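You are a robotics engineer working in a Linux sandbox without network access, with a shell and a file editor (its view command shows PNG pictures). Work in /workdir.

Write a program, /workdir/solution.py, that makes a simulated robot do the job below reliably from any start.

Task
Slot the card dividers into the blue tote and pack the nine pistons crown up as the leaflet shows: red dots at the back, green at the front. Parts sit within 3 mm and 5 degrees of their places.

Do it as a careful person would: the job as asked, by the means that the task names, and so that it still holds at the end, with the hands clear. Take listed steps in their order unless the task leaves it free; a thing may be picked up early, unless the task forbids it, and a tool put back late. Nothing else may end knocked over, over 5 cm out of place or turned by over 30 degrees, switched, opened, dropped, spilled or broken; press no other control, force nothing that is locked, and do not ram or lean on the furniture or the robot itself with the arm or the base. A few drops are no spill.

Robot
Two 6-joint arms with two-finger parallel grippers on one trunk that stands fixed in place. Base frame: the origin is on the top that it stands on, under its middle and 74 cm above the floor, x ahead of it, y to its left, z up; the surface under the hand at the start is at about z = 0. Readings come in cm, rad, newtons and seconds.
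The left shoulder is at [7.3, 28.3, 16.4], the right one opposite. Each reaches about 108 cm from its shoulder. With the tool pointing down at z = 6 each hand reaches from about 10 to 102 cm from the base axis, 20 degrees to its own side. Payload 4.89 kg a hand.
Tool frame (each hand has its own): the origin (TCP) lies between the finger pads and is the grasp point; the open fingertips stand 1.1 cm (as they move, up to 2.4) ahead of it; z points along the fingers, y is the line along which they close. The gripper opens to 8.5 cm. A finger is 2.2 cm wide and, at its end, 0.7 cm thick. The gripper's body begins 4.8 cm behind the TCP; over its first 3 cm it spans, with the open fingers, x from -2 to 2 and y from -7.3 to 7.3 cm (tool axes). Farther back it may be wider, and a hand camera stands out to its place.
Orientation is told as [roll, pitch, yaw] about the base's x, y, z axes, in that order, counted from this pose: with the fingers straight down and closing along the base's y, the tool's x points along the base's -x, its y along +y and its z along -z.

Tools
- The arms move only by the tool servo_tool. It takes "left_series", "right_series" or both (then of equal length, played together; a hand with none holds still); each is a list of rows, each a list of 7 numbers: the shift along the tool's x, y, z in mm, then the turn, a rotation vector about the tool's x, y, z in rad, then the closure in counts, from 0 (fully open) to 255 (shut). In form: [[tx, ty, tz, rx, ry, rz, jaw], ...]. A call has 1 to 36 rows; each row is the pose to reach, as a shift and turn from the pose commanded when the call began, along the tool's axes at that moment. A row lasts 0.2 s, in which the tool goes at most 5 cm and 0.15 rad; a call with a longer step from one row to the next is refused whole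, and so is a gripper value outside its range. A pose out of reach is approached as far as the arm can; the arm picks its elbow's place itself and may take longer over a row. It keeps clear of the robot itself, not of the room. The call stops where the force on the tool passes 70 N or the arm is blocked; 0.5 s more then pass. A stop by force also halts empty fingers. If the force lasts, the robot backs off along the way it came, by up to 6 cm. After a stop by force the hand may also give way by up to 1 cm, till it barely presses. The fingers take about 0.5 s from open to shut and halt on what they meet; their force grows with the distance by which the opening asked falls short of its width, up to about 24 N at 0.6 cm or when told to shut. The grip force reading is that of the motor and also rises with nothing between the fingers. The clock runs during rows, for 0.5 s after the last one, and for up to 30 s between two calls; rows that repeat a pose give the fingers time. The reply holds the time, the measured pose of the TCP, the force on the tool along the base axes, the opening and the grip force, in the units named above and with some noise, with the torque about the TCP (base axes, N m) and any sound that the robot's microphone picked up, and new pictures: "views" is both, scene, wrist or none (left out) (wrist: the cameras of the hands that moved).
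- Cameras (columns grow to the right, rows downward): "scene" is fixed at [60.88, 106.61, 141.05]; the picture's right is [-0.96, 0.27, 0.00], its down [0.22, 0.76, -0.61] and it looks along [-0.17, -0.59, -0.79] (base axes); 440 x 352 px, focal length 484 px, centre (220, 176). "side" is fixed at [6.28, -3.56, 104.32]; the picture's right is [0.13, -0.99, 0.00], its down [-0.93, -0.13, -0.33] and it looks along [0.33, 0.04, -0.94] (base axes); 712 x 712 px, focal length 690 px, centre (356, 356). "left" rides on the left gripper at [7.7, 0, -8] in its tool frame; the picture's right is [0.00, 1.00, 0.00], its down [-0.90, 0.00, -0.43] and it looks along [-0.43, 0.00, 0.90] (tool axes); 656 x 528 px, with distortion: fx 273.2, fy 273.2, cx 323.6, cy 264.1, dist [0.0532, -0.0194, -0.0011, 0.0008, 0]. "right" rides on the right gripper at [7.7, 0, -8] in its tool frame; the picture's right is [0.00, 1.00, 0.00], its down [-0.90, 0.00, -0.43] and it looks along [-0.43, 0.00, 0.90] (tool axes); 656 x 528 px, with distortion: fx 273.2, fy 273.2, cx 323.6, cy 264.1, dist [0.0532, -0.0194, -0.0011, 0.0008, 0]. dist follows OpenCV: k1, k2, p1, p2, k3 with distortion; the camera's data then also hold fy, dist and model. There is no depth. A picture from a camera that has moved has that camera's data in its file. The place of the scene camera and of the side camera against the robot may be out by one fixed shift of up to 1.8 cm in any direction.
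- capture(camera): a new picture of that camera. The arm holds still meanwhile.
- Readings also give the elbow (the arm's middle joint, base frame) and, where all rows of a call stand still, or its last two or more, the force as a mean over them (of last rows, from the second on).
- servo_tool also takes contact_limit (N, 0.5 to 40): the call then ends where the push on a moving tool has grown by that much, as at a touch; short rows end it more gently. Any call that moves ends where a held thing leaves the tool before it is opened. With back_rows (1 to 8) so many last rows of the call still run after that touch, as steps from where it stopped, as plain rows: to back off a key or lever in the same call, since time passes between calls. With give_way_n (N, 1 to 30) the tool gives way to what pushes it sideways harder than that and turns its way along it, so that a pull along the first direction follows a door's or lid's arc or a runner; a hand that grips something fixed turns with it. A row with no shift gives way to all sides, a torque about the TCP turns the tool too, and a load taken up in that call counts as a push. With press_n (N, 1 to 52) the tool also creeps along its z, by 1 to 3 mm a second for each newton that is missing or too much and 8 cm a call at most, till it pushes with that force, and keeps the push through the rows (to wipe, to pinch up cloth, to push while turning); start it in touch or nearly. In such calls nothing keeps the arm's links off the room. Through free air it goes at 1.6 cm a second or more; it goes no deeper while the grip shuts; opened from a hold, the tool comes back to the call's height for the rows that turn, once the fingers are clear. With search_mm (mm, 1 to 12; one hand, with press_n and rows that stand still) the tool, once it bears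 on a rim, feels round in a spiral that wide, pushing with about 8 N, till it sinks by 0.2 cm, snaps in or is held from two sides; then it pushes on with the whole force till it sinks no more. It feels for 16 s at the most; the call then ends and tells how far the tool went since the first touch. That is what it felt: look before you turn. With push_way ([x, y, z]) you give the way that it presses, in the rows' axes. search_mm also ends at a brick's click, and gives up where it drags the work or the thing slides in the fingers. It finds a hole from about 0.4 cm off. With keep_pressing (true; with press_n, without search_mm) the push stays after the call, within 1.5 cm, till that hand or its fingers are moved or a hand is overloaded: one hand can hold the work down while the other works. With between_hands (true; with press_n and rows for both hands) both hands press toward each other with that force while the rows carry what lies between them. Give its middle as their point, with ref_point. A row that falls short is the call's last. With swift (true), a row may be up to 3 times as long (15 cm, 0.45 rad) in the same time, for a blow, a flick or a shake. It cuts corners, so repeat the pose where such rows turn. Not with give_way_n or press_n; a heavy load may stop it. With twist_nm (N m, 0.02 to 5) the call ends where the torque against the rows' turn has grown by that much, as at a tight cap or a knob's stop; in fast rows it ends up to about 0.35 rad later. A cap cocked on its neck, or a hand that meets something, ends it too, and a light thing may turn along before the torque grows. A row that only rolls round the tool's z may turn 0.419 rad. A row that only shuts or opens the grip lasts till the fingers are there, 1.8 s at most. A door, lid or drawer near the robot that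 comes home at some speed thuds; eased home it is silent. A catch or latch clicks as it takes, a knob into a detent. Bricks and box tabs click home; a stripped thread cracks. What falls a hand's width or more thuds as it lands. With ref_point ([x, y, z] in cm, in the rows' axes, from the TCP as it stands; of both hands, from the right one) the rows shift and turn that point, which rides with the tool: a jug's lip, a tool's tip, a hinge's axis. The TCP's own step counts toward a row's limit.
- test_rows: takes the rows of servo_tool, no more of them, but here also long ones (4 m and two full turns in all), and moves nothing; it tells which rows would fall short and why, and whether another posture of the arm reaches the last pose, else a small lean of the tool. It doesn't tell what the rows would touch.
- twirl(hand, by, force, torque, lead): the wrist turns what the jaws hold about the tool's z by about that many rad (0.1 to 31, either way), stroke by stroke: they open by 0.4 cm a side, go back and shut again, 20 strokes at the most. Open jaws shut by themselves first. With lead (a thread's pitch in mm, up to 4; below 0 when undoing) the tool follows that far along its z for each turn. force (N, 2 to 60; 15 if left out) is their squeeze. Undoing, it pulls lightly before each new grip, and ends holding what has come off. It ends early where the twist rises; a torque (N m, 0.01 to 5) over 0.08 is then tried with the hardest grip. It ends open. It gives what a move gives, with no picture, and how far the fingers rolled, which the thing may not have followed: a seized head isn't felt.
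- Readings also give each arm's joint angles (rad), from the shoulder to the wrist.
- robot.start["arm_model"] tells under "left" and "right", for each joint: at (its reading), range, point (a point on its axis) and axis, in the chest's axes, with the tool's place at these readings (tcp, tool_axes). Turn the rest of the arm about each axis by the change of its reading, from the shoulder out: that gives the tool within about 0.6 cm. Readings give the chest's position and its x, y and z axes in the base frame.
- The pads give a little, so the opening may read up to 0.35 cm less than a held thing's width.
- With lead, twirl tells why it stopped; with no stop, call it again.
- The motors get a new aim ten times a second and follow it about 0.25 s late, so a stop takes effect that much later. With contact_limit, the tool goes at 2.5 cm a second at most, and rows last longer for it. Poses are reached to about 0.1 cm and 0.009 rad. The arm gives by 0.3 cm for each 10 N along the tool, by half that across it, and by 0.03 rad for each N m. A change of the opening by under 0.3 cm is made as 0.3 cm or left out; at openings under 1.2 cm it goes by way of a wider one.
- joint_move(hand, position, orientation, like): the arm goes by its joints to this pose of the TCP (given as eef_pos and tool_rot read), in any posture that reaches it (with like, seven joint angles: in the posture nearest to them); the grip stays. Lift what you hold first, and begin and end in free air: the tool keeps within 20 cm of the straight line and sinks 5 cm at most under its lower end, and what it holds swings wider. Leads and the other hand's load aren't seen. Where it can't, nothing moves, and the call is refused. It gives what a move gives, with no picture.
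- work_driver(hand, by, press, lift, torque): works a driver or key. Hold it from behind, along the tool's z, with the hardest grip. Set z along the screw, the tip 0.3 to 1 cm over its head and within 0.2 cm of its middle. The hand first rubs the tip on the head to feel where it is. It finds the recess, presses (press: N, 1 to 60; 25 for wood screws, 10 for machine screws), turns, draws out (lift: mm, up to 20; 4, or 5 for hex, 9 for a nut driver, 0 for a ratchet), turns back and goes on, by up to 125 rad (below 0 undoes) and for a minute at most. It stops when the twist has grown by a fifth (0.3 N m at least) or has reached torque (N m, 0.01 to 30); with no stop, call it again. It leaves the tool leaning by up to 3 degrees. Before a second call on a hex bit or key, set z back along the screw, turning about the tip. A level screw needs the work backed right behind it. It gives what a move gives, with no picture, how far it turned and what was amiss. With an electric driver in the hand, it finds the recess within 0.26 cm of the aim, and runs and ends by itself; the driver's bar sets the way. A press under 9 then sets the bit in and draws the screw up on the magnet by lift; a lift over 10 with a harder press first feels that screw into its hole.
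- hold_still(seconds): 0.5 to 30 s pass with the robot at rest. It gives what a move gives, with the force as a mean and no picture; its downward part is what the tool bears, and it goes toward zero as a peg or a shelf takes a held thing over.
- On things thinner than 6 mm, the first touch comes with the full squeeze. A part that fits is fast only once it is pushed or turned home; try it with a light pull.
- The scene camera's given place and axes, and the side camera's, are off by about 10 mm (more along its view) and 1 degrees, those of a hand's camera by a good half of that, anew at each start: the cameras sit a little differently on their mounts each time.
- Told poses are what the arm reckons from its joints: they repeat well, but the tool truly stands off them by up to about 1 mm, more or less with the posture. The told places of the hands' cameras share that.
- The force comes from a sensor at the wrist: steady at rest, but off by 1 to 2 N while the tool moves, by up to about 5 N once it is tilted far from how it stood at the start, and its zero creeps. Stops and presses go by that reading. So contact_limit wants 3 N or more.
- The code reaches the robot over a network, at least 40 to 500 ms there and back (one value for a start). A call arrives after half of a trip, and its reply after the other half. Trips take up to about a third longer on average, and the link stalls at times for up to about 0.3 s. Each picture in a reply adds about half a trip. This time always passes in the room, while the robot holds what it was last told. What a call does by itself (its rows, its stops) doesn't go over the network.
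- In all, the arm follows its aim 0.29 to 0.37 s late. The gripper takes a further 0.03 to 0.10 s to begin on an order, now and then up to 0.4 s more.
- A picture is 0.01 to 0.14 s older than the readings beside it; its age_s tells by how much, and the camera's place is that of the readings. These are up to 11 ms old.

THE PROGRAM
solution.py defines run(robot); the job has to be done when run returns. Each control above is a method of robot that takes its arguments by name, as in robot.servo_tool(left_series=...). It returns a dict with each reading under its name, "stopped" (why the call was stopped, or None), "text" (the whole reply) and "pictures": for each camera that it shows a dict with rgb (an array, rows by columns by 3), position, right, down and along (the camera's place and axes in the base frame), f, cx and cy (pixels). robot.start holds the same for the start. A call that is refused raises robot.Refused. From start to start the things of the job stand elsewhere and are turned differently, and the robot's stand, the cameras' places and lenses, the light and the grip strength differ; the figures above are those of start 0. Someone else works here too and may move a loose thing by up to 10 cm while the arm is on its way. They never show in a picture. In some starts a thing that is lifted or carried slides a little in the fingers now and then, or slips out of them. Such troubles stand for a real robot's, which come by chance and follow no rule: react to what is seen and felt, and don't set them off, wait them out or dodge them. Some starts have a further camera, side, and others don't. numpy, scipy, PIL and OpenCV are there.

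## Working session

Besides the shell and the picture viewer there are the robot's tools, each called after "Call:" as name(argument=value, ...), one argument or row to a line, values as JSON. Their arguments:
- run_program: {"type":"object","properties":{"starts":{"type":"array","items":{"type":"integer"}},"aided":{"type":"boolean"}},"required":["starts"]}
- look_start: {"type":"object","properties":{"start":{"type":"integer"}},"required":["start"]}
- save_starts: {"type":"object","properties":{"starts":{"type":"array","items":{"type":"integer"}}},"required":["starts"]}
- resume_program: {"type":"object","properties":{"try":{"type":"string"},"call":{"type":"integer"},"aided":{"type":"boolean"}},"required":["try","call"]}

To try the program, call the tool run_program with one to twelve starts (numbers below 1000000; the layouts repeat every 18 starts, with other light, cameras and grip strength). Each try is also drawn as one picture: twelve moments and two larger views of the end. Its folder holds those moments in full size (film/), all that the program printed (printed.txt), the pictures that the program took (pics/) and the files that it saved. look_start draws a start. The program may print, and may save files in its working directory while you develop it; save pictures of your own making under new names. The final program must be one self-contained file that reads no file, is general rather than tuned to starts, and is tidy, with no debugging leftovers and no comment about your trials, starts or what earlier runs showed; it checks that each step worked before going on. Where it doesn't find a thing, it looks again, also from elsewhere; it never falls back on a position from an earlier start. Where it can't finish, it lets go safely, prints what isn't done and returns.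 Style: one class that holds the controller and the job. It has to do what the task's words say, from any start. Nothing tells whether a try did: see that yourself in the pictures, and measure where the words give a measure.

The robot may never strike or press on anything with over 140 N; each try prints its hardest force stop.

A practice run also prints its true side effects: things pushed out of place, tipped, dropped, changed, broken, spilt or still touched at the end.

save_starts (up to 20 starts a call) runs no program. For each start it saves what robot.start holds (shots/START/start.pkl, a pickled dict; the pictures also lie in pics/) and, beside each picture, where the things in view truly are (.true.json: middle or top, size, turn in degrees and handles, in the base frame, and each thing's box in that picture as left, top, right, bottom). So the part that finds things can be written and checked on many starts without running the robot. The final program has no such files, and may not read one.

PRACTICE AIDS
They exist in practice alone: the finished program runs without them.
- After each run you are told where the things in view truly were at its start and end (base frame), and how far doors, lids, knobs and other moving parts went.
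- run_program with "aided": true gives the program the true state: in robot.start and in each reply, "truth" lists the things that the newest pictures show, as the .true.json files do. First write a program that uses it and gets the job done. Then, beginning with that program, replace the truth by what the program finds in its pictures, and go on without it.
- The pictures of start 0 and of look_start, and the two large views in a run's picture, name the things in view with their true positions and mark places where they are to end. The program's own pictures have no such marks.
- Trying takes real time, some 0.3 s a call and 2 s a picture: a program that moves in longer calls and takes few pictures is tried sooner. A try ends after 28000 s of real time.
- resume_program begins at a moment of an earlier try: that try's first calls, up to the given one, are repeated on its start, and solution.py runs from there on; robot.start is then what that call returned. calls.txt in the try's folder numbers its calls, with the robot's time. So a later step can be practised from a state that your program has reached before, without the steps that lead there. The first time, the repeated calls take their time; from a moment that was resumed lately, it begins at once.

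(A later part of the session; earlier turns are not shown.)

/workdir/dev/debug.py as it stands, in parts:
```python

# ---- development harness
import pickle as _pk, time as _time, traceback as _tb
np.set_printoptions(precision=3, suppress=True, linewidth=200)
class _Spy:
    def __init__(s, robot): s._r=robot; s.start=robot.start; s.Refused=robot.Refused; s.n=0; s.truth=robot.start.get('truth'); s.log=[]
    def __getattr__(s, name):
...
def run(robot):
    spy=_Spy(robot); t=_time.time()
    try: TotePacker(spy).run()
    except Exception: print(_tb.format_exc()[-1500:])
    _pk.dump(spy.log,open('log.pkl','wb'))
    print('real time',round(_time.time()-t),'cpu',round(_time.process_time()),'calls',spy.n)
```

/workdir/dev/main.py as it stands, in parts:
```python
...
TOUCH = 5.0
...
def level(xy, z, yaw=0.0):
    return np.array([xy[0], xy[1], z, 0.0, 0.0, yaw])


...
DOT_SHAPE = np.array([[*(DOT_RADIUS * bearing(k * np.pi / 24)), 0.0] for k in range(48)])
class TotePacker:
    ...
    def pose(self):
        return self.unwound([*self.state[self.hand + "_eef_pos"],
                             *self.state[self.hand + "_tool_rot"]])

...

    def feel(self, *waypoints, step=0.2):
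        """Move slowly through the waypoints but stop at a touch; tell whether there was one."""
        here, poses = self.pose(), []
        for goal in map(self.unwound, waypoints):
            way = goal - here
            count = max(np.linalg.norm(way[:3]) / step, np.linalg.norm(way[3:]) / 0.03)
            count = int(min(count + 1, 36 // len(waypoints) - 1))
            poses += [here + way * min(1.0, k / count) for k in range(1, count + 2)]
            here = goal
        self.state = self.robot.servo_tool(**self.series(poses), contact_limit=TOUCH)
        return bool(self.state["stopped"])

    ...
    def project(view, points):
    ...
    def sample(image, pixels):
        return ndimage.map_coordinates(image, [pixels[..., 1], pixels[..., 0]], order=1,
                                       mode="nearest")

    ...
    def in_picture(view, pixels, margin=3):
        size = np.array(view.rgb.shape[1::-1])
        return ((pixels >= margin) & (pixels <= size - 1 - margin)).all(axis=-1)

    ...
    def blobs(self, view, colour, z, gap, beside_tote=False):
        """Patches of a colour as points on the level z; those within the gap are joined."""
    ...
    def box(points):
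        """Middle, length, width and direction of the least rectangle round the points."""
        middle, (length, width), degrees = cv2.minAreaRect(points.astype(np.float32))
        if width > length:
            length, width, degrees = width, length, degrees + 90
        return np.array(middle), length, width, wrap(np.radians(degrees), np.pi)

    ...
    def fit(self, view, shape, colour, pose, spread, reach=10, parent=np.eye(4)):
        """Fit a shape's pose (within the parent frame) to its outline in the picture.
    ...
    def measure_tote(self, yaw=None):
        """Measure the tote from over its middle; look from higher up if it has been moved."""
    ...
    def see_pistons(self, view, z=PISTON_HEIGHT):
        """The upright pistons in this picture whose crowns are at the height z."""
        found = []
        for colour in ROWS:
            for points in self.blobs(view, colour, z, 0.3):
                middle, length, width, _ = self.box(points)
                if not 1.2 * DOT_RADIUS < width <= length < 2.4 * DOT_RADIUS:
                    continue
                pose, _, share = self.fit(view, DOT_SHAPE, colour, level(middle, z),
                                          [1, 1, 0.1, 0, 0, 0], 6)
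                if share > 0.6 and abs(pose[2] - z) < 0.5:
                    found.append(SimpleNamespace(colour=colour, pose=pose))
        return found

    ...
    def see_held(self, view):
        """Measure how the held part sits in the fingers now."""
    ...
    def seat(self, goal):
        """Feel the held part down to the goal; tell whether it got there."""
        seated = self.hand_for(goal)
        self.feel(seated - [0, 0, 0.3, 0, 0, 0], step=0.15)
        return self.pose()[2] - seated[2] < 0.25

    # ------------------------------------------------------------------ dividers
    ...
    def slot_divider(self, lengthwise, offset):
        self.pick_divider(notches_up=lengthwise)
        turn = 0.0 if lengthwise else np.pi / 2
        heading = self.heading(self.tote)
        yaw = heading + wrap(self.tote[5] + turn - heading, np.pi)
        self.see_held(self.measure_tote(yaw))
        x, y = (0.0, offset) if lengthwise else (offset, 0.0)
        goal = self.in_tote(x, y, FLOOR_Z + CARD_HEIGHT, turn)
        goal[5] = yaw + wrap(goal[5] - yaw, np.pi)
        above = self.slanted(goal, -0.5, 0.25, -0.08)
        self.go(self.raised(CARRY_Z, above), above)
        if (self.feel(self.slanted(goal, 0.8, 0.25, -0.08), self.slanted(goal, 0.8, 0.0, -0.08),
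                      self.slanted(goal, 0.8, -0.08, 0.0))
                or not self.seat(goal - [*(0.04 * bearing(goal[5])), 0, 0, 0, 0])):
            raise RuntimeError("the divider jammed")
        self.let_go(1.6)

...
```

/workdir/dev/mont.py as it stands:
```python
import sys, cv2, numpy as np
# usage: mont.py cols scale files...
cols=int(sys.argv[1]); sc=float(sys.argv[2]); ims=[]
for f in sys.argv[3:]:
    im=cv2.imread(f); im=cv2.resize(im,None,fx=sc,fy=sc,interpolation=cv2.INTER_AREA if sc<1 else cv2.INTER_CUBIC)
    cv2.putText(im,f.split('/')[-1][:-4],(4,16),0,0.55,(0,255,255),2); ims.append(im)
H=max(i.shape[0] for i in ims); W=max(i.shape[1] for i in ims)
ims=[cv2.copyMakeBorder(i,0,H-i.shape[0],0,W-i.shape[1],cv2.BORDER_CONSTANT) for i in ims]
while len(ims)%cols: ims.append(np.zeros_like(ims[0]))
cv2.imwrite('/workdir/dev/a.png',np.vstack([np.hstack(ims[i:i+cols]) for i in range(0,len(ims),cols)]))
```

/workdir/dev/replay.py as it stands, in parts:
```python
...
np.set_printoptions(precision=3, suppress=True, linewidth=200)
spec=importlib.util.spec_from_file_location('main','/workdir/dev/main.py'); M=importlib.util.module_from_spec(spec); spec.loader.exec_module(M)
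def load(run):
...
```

View /workdir/runs/007_start0/film.png

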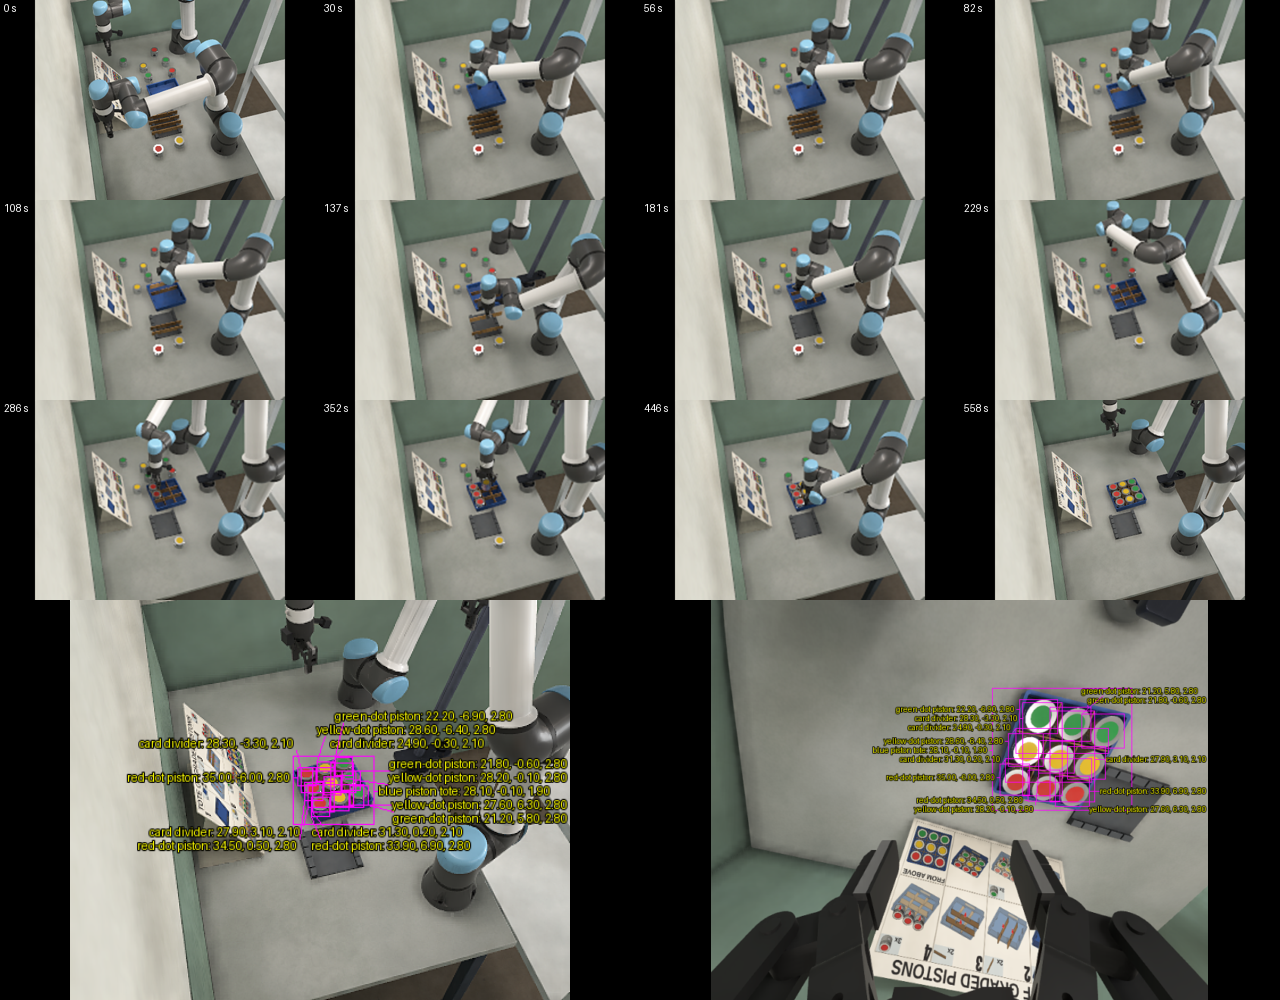

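```bash
cd /workdir; cut -c1-200 runs/007_start0/printed.txt | head -90; head -8 runs/007_start1/printed.txt | cut -c1-300
```

```text
   [18] calibrate: left [-0.562  0.429  1.205  0.002  0.     0.004] [28.245 -0.051  0.     0.     0.     0.076]
   [27] survey: [('r', 19.2, -16.8), ('r', 25.5, -39.9), ('y', 45.1, -8.8), ('g', 20.3, -27.8), ('g', 49.4, -35.7), ('r', 43.3, 37.5), ('y', 30.7, 35.6), ('g', 35.7, -17.1), ('y', 36.8, -26.5)] [34.83
   [29] measure_tote: [28.248 -0.059  0.077]
   [33] find_front: [28.325 -0.048  0.     0.     0.     0.078]
   [35] see_dividers: [([34.83, 25.97, 0.0], False), ([34.82, 22.38, -0.0], False), ([34.81, 15.15, -0.0], True), ([34.81, 18.78, -0.0], True)]
   [38] feel: False short [ 0.033  0.094  0.04   0.002  0.007 -0.   ] [-0.6, -0.1, 0.3] [0.02, -0.1, 0.0]
   [40] refer: [ 0.941  0.067  0.267  0.007 -0.007 -0.001] bias [-0.062  0.025 -0.248 -0.007 -0.001 -0.001] 0.29 err [0.07 0.05 0.  ] card d 0
   [43] measure_tote: [28.254 -0.073  0.076]
   [43] see_held: left card [ 0.938  0.024  0.315  0.004 -0.02  -0.002] 0.29 err [0.09 0.03 0.  ] card d 0
   [45] feel: False short [ 0.041 -0.041  0.045  0.006 -0.005 -0.004] [-0.4, -0.3, -0.3] [0.05, -0.06, 0.0]
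   [46] feel: True short [-0.009 -0.024  0.295 -0.001 -0.003  0.001] [-0.6, 0.1, 0.9] [-0.01, 0.01, 0.0]
   [50] see_dividers: [([34.84, 26.09, -0.0], False), ([34.82, 22.47, -0.0], False), ([34.81, 18.91, -0.0], True)]
   [53] feel: False short [-0.022  0.012  0.     0.004 -0.004 -0.   ] [-0.2, 0.1, 0.1] [0.0, -0.04, 0.0]
   [55] refer: [ 0.984  0.062  0.306  0.002  0.004 -0.001] bias [-0.027  0.004 -0.036 -0.002 -0.007 -0.001] 0.29 err [0.06 0.07 0.  ] card d 0
   [58] measure_tote: [28.216 -0.103  0.077]
   [58] see_held: left card [ 0.981  0.054  0.223  0.001 -0.006 -0.002] 0.29 err [ 0.09  0.05 -0.11] card d 0
   [60] feel: False short [-0.026 -0.02  -0.073  0.002  0.005  0.001] [0.1, -0.4, 0.0] [0.06, -0.09, 0.01]
   [61] feel: True short [ 0.004  0.007  0.227 -0.001 -0.008  0.001] [-1.1, -0.5, 1.1] [0.08, -0.12, 0.0]
   [65] see_dividers: [([34.83, 26.19, -0.0], False), ([34.83, 22.6, -0.0], False)]
   [68] feel: False short [ 0.042 -0.006 -0.03   0.    -0.001 -0.001] [-0.3, -0.4, 0.5] [0.07, -0.05, 0.01]
   [70] refer: [ 0.953  0.06   0.339  0.004  0.001 -0.   ] bias [-0.05   0.025 -0.245 -0.005  0.005  0.   ] 0.29 err [0.11 0.06 0.  ] card d 180
   [73] measure_tote: [28.16  -0.146  0.079]
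   [73] see_held: left card [ 0.824  0.056  0.407  0.004 -0.002 -0.   ] 0.29 err [ 0.04 -0.    0.01] card d 180
   [75] feel: False short [-0.021 -0.04   0.025  0.001  0.     0.002] [-0.7, -0.1, -0.2] [0.02, -0.12, 0.0]
   [76] feel: True short [ 0.006 -0.02   0.365  0.001 -0.002  0.002] [-0.5, -0.5, 0.7] [0.06, -0.09, 0.01]
   [80] see_dividers: [([34.86, 26.28, -0.0], False)]
   [83] feel: False short [ 0.034 -0.02  -0.05  -0.003 -0.002  0.003] [-0.6, -0.4, 0.5] [0.07, -0.08, 0.0]
   [85] refer: [ 0.94   0.054  0.348  0.008  0.002 -0.002] bias [-0.021  0.005 -0.019 -0.009 -0.007 -0.001] 0.29 err [ 0.12  0.04 -0.  ] card d 180
   [88] measure_tote: [28.15  -0.115  0.078]
   [88] see_held: left card [0.864 0.058 0.354 0.01  0.007 0.001] 0.29 err [ 0.06  0.04 -0.01] card d 180
   [90] feel: False short [-0.006 -0.008  0.009  0.    -0.002  0.004] [-0.4, -0.4, 0.4] [0.07, -0.08, 0.02]
   [91] feel: True short [ 0.011 -0.018  0.309  0.     0.003  0.003] [-0.8, -0.8, 0.6] [0.1, -0.14, -0.01]
   [97] feel: False short [-0.033 -0.094 -0.021  0.002  0.002  0.001] [-0.7, -0.6, 0.7] [0.1, -0.09, 0.0]
   [99] refer: [-0.02   0.106 -0.76   0.005  0.002 -0.001] bias [-0.007 -0.001  0.009 -0.001 -0.008  0.   ] 5.6 err [ 0.12  0.05 -0.  ] red-do 0
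   [102] measure_tote: [28.166 -0.012  0.081]
   [102] see_held: left red [-0.029  0.062 -0.801  0.004  0.004 -0.001] 5.6 err [0.09 0.01 0.02] red-do 1
   [104] feel: True short [ 0.039 -0.073  0.279  0.    -0.003 -0.003] [-1.0, -0.6, 0.3] [0.12, -0.14, 0.02]
   [110] feel: False short [ 0.018 -0.025 -0.001  0.    -0.002 -0.001] [-0.8, -0.5, 0.5] [0.09, -0.12, 0.0]
   [112] refer: [-0.018  0.089 -0.8    0.     0.002  0.001] bias [ 0.009  0.001 -0.013  0.    -0.009  0.   ] 5.57 err [ 0.07  0.05 -0.  ] red-do 0
   [115] measure_tote: [28.2   -0.031  0.081]
   [115] see_held: left red [-0.005  0.092 -0.822 -0.001  0.004  0.001] 5.57 err [ 0.17 -0.01 -0.03] red-do 0
   [117] feel: True short [-0.02   0.038  0.278 -0.003  0.001 -0.003] [-0.8, -0.7, 0.6] [0.08, -0.16, 0.01]
   [137] calibrate: right [ 0.07  -0.226  0.09   0.004  0.001 -0.001] [28.041 -0.054  0.     0.     0.     0.083]
   [146] survey: [('r', 19.1, -16.8), ('y', 30.5, 35.7), ('y', 44.9, -8.9), ('g', 35.7, -17.2), ('g', 20.2, -27.8), ('y', 36.7, -26.5), ('g', 49.2, -35.6)] [34.831 19.121  4.     0.     0.     0.001]
   [150] feel: False short [-0.028 -0.    -0.011 -0.003  0.    -0.   ] [0.3, -0.6, 0.5] [0.08, 0.07, -0.01]
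   [152] refer: [ 0.002  0.022 -0.78   0.002 -0.     0.   ] bias [ 0.013 -0.    -0.016 -0.    -0.007  0.   ] 5.57 err [ 0.03  0.02 -0.  ] red-do 0
   [155] measure_tote: [28.033 -0.051  0.083]
   [155] see_held: right red [-0.024  0.033 -0.773  0.003 -0.     0.   ] 5.57 err [-0.05  0.02 -0.05] red-do 0
   [157] feel: True short [-0.003  0.047  0.307  0.001  0.002 -0.001] [0.3, -0.3, 0.4] [0.03, 0.0, 0.01]
   [163] feel: False short [ 0.092  0.055  0.009 -0.002 -0.004 -0.   ] [0.3, -0.1, -0.3] [0.01, 0.07, 0.0]
   [165] refer: [-0.117 -0.009 -0.79   0.002  0.004  0.   ] bias [ 0.026 -0.001 -0.032 -0.    -0.009  0.   ] 5.6 err [-0.04  0.02  0.  ] yellow 0
   [168] measure_tote: [28.021 -0.067  0.083]
   [168] see_held: right yellow [-0.113  0.02  -0.797  0.002  0.006  0.   ] 5.6 err [-0.06  0.01 -0.03] yellow 0
   [170] feel: True short [-0.013  0.024  0.292  0.002  0.001 -0.004] [0.3, -0.3, -0.2] [0.07, 0.0, 0.0]
   [176] feel: True short [-0.031  0.065  0.799  0.005  0.    -0.002] [0.5, -1.0, 1.0] [0.15, 0.06, 0.01]
   [184] feel: False short [ 0.026  0.008  0.009 -0.007  0.003  0.008] [0.4, 0.0, 0.2] [-0.01, 0.08, 0.0]
   [186] refer: [-0.071 -0.002 -0.81   0.009 -0.003 -0.008] bias [ 0.027 -0.    -0.032 -0.    -0.008  0.   ] 5.6 err [-0.02 -0.04  0.  ] yellow 0
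   [189] measure_tote: [28.014 -0.07   0.083]
   [189] see_held: right yellow [-0.075  0.012 -0.813  0.01  -0.004 -0.008] 5.6 err [-0.02 -0.04  0.01] yellow 1
   [191] feel: True short [ 0.044  0.012  0.307 -0.002 -0.     0.002] [0.7, -0.3, 0.6] [0.06, 0.15, 0.0]
   [200] feel: False short [-0.007 -0.042 -0.021  0.002  0.002 -0.002] [-0.3, -0.3, 0.6] [0.06, -0.05, 0.01]
   [202] refer: [-0.034  0.107 -0.76   0.007  0.004  0.002] bias [-0.001  0.     0.001 -0.    -0.004  0.   ] 5.6 err [ 0.09 -0.01 -0.  ] yellow 0
   [205] measure_tote: [28.171 -0.018  0.08 ]
   [205] see_held: left yellow [-0.034  0.091 -0.764  0.006  0.003  0.002] 5.6 err [ 0.11  0.09 -0.02] yellow 0
   [207] feel: True short [ 0.024 -0.025  0.325  0.003 -0.     0.001] [-0.6, -0.4, 0.8] [0.09, -0.08, 0.0]
   [213] feel: False short [-0.004 -0.075 -0.011  0.    -0.005 -0.   ] [-0.6, -0.6, 0.5] [0.09, -0.1, 0.0]
   [215] refer: [-0.096  0.082 -0.8    0.002  0.005  0.   ] bias [ 0.026  0.002 -0.034  0.003 -0.004  0.   ] 5.57 err [ 0.04  0.01 -0.  ] green- 0
   [218] measure_tote: [28.184 -0.023  0.08 ]
   [218] see_held: left green [-0.031  0.084 -0.805 -0.003  0.004  0.   ] 5.57 err [ 0.15  0.07 -0.03] green- 0
   [220] feel: True short [ 0.017  0.019  0.305 -0.003  0.002  0.005] [-0.4, -0.2, 0.6] [0.03, -0.07, 0.0]
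   [229] feel: False short [ 0.025  0.068  0.009 -0.002 -0.005  0.006] [0.7, 0.0, -0.1] [0.0, 0.12, -0.02]
   [231] refer: [-0.121  0.047 -0.81   0.002  0.005 -0.006] bias [ 0.052 -0.002 -0.061 -0.001 -0.008  0.   ] 5.57 err [-0.08 -0.02 -0.  ] green- 0
   [234] measure_tote: [28.027 -0.069  0.083]
   [234] see_held: right green [-0.163  0.005 -0.786  0.004  0.007 -0.006] 5.57 err [-0.08 -0.01  0.02] green- 1
   [236] feel: True short [ 0.048 -0.042  0.303  0.002 -0.004 -0.002] [0.0, -0.5, 0.7] [0.06, 0.05, -0.01]
   [242] feel: False short [ 0.009 -0.037 -0.071 -0.002 -0.002 -0.002] [0.4, -0.4, 0.1] [0.05, 0.07, -0.01]
   [244] refer: [-0.028  0.004 -0.72   0.002  0.002  0.002] bias [ 0.06  -0.002 -0.069 -0.    -0.008  0.   ] 5.6 err [-0.03 -0.01 -0.  ] green- 0
   [247] measure_tote: [28.032 -0.06   0.083]
   [247] see_held: right green [-0.03   0.011 -0.737  0.003  0.005  0.002] 5.6 err [-0.05  0.03  0.03] green- 0
   [249] feel: True short [ 0.021 -0.004  0.293  0.003 -0.    -0.004] [-0.3, -0.3, 0.3] [0.0, 0.01, 0.01]
real time 242 cpu 9 calls 252
   [19] calibrate: left [-0.167 -0.253  0.009  0.005 -0.003  0.001] [33.377  4.508  0.     0.     0.     0.157]
   [28] survey: [('r', 17.9, -32.6), ('r', 19.7, -14.1), ('r', 42.1, 41.8), ('y', 32.1, 41.6), ('y', 48.0, -17.7), ('y', 36.8, -21.5)] [34.666 22.391  4.     0.     0.     0.023]
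   [30] measure_tote: [33.408  4.502  0.157]
   [34] find_front: [33.506  4.559  0.     0.     0.     0.159]
   [36] see_dividers: [([34.79, 30.97, 0.0], False), ([34.79, 27.39, 0.0], False), ([34.8, 23.8, 0.0], True), ([34.8, 20.15, 0.0], True)]
   [39] feel: False short [-0.034  0.017 -0.01  -0.002  0.002 -0.002] [0.2, -0.3, 0.5] [0.03, 0.04, 0.01]
   [41] refer: [ 1.054  0.068  0.312 -0.013 -0.002 -0.001] bias [ 0.006 -0.01   0.015  0.009  0.005  0.   ] 0.28 err [0.11 0.02 0.  ] card d 0
   [44] measure_tote: [33.403  4.509  0.156]
```

```bash
cd /workdir && cat > dev/t6.py <<'EOF'
from replay import *
import os
P,caps,view=load('/workdir/runs/007_start0')
a=[c.file for c in caps if 172<c.n<184]
log=pickle.load(open('/workdir/runs/007_start0/log.pkl','rb'))
for n,name,kw,r in log:
    if n in (174,176,177): print(n,name,r['text'][:900] if name!='capture' else '')
P,caps,view=load('/workdir/runs/007_start1')
b=[c.file for c in caps if 19<c.n<29]
print(a,b)
os.system('python mont.py 3 0.9 '+' '.join(a+b))
EOF
cd dev && python t6.py
```

```text
174 servo_tool clock: 368.7
left_eef_pos: [0.81, 18.49, 72.02]
left_tool_rot: [-0.003, 0.0, -1.201]
left_force: [-0.3, -0.5, -0.1]
left_mean force: [-0.39, -0.45, 0.04]
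left_torque: [0.08, -0.05, -0.01]
left_opening: 8.53
left_grasp_force: 0.1
left_joint angles: [1.194, -0.044, 0.0, 0.351, 0.305, 1.567, -0.009]
left_elbow: [4.71, 43.5, 58.89]
right_eef_pos: [36.61, -26.41, 12.54]
right_tool_rot: [-0.006, -0.005, 0.793]
right_force: [0.2, 0.3, 0.1]
right_mean force: [0.23, -0.22, 0.11]
right_torque: [-0.04, 0.06, 0.0]
right_opening: 7.13
right_grasp_force: 0.1
right_joint angles: [0.07, -0.284, 0.0, 2.407, 2.129, 1.571, -0.723]
right_elbow: [-5.92, -42.09, 57.2]
right joints allow a turn about the tool's z of: [3.665, -2.269]
chest position: [0.0, -0.01, 16.38]
chest axes: [[1.0, 0.0, 0.0], [0.0, 1.0, 0.0], [0.0, 0.0, 1.0]]
176 servo_tool clock: 373.5
left_eef_pos: [0.81, 18.49, 72.02]
left_tool_rot: [-0.003, 0.0, -1.201]
left_force: [-0.2, -0.5, 0.0]
left_torque: [0.09, -0.04, -0.01]
left_opening: 8.53
left_grasp_force: 0.1
left_joint angles: [1.192, -0.044, 0.0, 0.351, 0.305, 1.567, -0.009]
left_elbow: [4.71, 43.5, 58.89]
right_eef_pos: [36.63, -26.44, 6.37]
right_tool_rot: [0.005, 0.0, 0.783]
right_force: [0.5, -1.0, 1.0]
right_torque: [0.15, 0.06, 0.01]
right_opening: 7.13
right_grasp_force: 0.0
right_joint angles: [0.066, -0.14, 0.0, 2.501, 2.36, 1.566, -0.717]
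right_elbow: [0.11, -41.71, 58.5]
right joints allow a turn about the tool's z of: [3.665, -2.269]
chest position: [0.0, -0.01, 16.38]
chest axes: [[1.0, 0.0, 0.0], [0.0, 1.0, 0.0], [0.0, 0.0, 1.0]]
stopped in row 18 (right hand): the force on the tool changed by as much as was asked; the commanded pose now lies on the row's line, as far along as the tool got
177 servo_tool clock: 375.5
left_eef_pos: [0.81, 18.49, 72.02]
left_tool_rot: [-0.003, 0.0, -1.201]
left_force: [-0.6, -0.5, 0.0]
left_mean force: [-0.38, -0.36, 0.06]
left_torque: [0.09, -0.09, 0.0]
left_opening: 8.53
left_grasp_force: 0.1
left_joint angles: [1.194, -0.044, 0.0, 0.351, 0.305, 1.567, -0.009]
left_elbow: [4.71, 43.5, 58.89]
right_eef_pos: [36.6, -26.44, 12.51]
right_tool_rot: [0.003, 0.0, 0.783]
right_force: [0.3, -0.6, -0.4]
right_mean force: [-0.01, -0.58, -0.26]
right_torque: [0.08, 0.06, -0.01]
right_opening: 7.13
right_grasp_force: 0.1
right_joint angles: [0.066, -0.281, 0.0, 2.403, 2.121, 1.567, -0.717]
right_elbow: [-5.8, -42.09, 57.2]
right joints allow a turn about the tool's z of: [3.665, -2.269]
chest position: [0.0, -0.01, 16.38]
chest axes: [[1.0, 0.0, 0.0], [0.0, 1.0, 0.0], [0.0, 0.0, 1.0]]
['/workdir/runs/007_start0/pics/212_right.png', '/workdir/runs/007_start0/pics/218_right.png', '/workdir/runs/007_start0/pics/221_right.png'] ['/workdir/runs/007_start1/pics/028_left.png', '/workdir/runs/007_start1/pics/031_left.png', '/workdir/runs/007_start1/pics/036_left.png']
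```

View /workdir/dev/a.png

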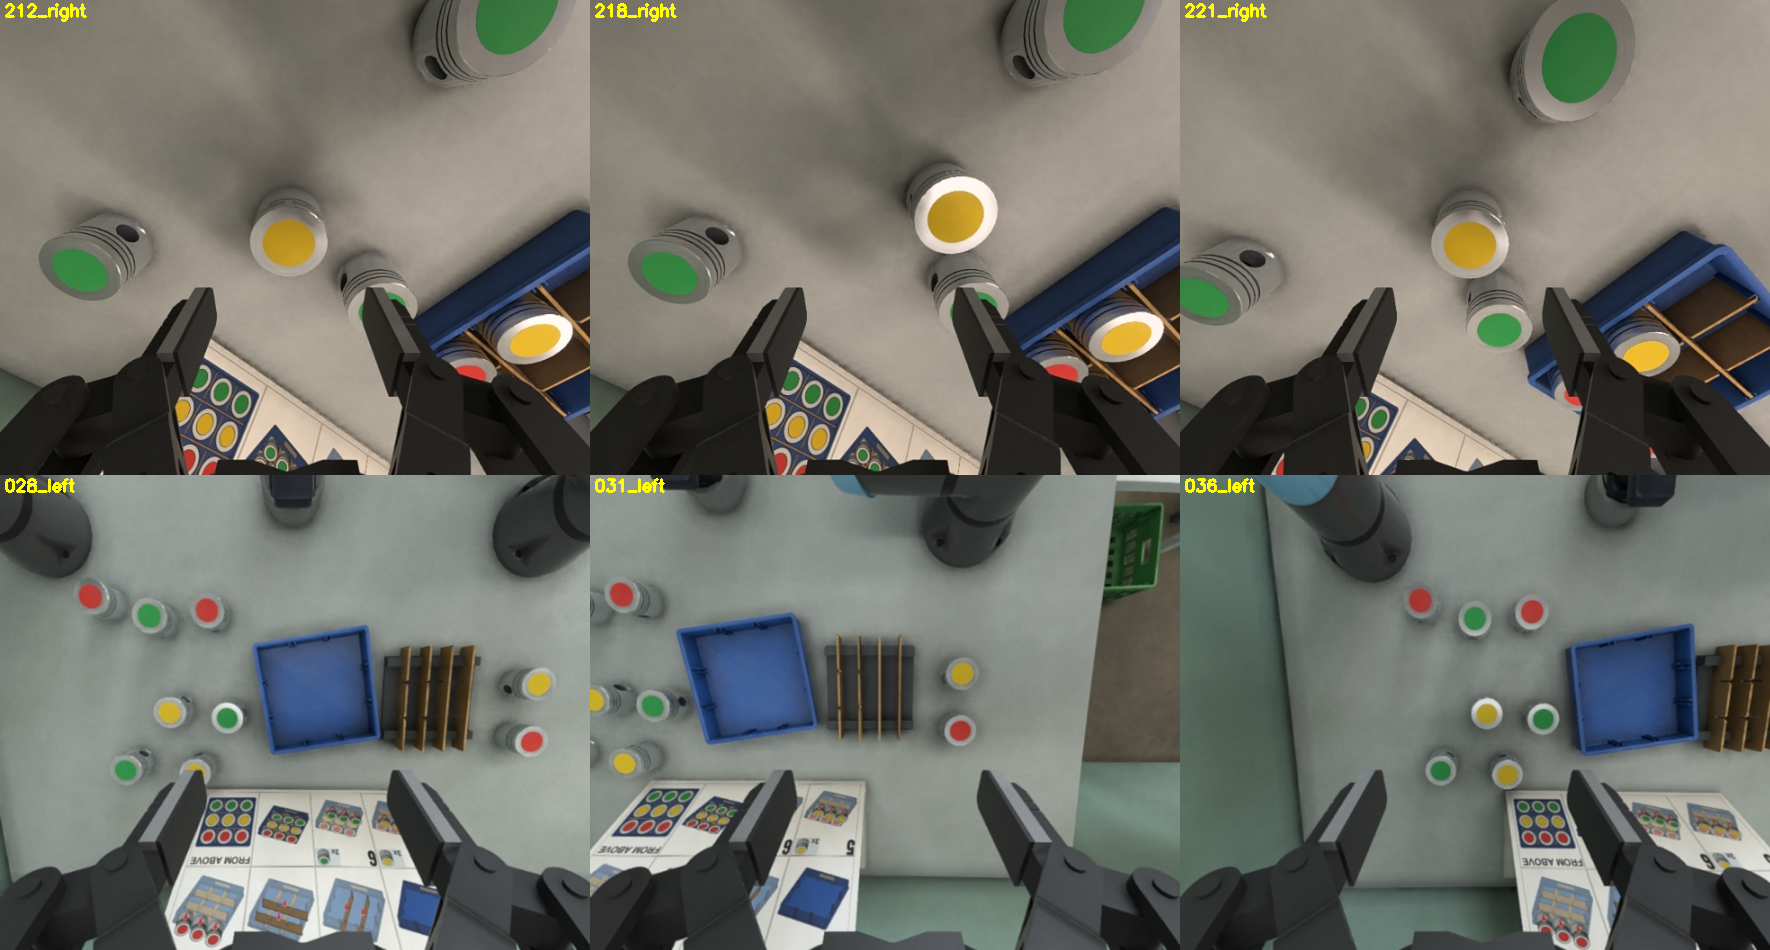

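```bash
cd /workdir/dev && cat > t7.py <<'EOF'
from replay import *
P,caps,view=load('/workdir/runs/007_start1')
P.tote=M.level((33.4,4.5),0,0.157)
for c in caps:
    if 19<c.n<29:
        v=view(c)
        for t in c.r['truth']:
            if 'dot' in t['name']:
                px=P.project(v,[[*t['centre'][:2],4.8]])
                if P.in_picture(v,px)[0]: print(c.n,t['name'],[round(float(P.sample(v.hsv[...,k],px)[0]),2) for k in range(3)])
        for pts in P.blobs(v,'green',4.8,0.3): 
            b=P.box(pts); print(len(pts),b)
EOF
python t7.py
```

```text
22 red-dot piston [1.63, 0.7, 189.16]
22 red-dot piston [1.65, 0.7, 201.56]
22 red-dot piston [1.59, 0.71, 187.23]
22 yellow-dot piston [46.64, 0.79, 206.3]
22 yellow-dot piston [239.86, 0.05, 60.01]
22 yellow-dot piston [45.93, 0.78, 207.39]
22 green-dot piston [134.87, 0.62, 128.25]
22 green-dot piston [135.33, 0.62, 138.78]
22 green-dot piston [135.69, 0.61, 140.13]
522 (array([ 20.786, -23.578]), 3.6452584266662598, 3.5500082969665527, np.float64(1.1190014341912051))
407 (array([ 47.201, -29.903]), 3.5831925868988037, 3.4359941482543945, np.float64(-0.07899721425696526))
383 (array([ 37.757, -11.558]), 3.4865734577178955, 3.381471633911133, np.float64(1.568729980105104))
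53 (array([ 54.106, -14.114]), 1.4749583005905151, 1.0678150653839111, np.float64(-0.7774140064493906))
51 (array([ 54.095, -11.349]), 1.2390929460525513, 1.159427285194397, np.float64(-0.02632201842407067))
49 (array([54.118, -8.531]), 1.236862301826477, 1.1636238098144531, np.float64(-0.019452927024429023))
29 (array([65.378,  6.02 ]), 1.0259625911712646, 0.735433042049408, np.float64(-1.5661070348280797))
21 (array([56.776,  9.512]), 0.8393572568893433, 0.5325056314468384, np.float64(-1.5640774257173167))
20 (array([57.64 ,  1.457]), 0.9104352593421936, 0.6295950412750244, np.float64(1.0835857859089497))
25 red-dot piston [1.44, 0.71, 179.57]
25 red-dot piston [1.83, 0.71, 168.1]
25 yellow-dot piston [47.08, 0.79, 204.29]
25 yellow-dot piston [46.35, 0.8, 178.08]
25 green-dot piston [135.27, 0.62, 132.29]
4326 (array([13.579, 66.552]), 13.898154258728027, 6.913453578948975, np.float64(0.003733072014004968))
448 (array([ 37.807, -11.528]), 3.623147964477539, 3.436188220977783, np.float64(-0.12129953080205702))
54 (array([54.233, -7.689]), 1.8102630376815796, 0.8937727808952332, np.float64(-0.800428978010828))
53 (array([ 54.15 , -13.282]), 1.8786888122558594, 0.8377551436424255, np.float64(-0.9882854318278187))
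53 (array([ 54.187, -10.544]), 1.8351776599884033, 0.7981374859809875, np.float64(-1.1028208663562107))
25 (array([57.571,  0.35 ]), 0.9946847558021545, 0.527393102645874, np.float64(1.5598118525627558))
20 (array([57.023, -1.632]), 0.8419718742370605, 0.5255335569381714, np.float64(1.5602398225499314))
28 red-dot piston [1.48, 0.69, 176.03]
28 red-dot piston [1.34, 0.7, 166.42]
28 yellow-dot piston [45.97, 0.79, 173.97]
28 yellow-dot piston [46.12, 0.8, 159.15]
28 green-dot piston [134.42, 0.61, 108.63]
28 green-dot piston [135.22, 0.64, 107.82]
28 green-dot piston [134.67, 0.59, 125.08]
480 (array([ 20.733, -23.538]), 3.446722984313965, 3.394580841064453, np.float64(1.5648923649743))
385 (array([ 37.838, -11.529]), 3.394015312194824, 3.3008131980895996, np.float64(0.029621231848028673))
365 (array([ 47.126, -29.821]), 3.4426512718200684, 3.3965818881988525, np.float64(1.5631446655089354))
53 (array([54.075, -9.201]), 1.4496692419052124, 1.0710159540176392, np.float64(0.8347207057340427))
51 (array([ 54.055, -14.751]), 1.328078269958496, 1.0486629009246826, np.float64(-1.5675209210948164))
50 (array([ 54.044, -11.95 ]), 1.3249402046203613, 1.0475623607635498, np.float64(-1.5656306592873483))
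23 (array([56.712, 10.011]), 0.9926767349243164, 0.5245946645736694, np.float64(-1.5600909757718338))
21 (array([56.216,  7.502]), 0.8304049968719482, 0.5238093137741089, np.float64(-1.5595638716936744))
20 (array([57.386, 12.61 ]), 0.9833256602287292, 0.5259529948234558, np.float64(-1.5612745438572113))
```

```bash
cd /workdir && python - <<'EOF'
s=open('dev/main.py').read()
s=s.replace("""                pose, _, share = self.fit(view, DOT_SHAPE, colour, level(middle, z),
                                          [1, 1, 0.1, 0, 0, 0], 6)
                if share > 0.6 and abs(pose[2] - z) < 0.5:
""","""                pose, _, share = self.fit(view, DOT_SHAPE, colour, level(middle, z),
                                          [1, 1, 0, 0, 0, 0], 6)
                if share > 0.6:
""")
s=s.replace("""        self.feel(seated - [0, 0, 0.3, 0, 0, 0], step=0.15)
        return self.pose()[2] - seated[2] < 0.25
""","""        for force in (TOUCH, 2 * TOUCH):
            self.feel(seated - [0, 0, 0.4, 0, 0, 0], step=0.15, force=force)
            proud = self.pose()[2] - seated[2]
            if not 0.1 < proud < 0.8:
                break
        return proud < 0.25
""")
s=s.replace("def feel(self, *waypoints, step=0.2):","def feel(self, *waypoints, step=0.2, force=TOUCH):").replace("contact_limit=TOUCH","contact_limit=force")
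s=s.replace("""        self.see_held(self.measure_tote(yaw))
        x, y = (0.0, offset)""","""        self.see_held(self.measure_tote(yaw))
        if np.abs(self.held.pose - self.held.first)[2] < 0.4:
            self.held.pose = self.held.first
        x, y = (0.0, offset)""")
open('dev/main.py','w').write(s)
d=open('dev/debug.py').read()
d=d.replace("# ---- development harness\n","# ---- development harness\n_LOG=open('debug.txt','w'); _print=print\ndef _dbg(*a): _print(*a,file=_LOG,flush=True)\ndef print(*a): _print(*a); _dbg('PRINT',*a)\n")
d=d.replace("print('   ","_dbg('   ").replace("print(_tb.format_exc()[-1500:])","_dbg(_tb.format_exc()); _print(_tb.format_exc()[-120:])")
open('dev/debug.py','w').write(d)
EOF
cat dev/main.py dev/debug.py > solution.py; python -c "import ast;ast.parse(open('/workdir/solution.py').read())"
```

```text
(no output)
```

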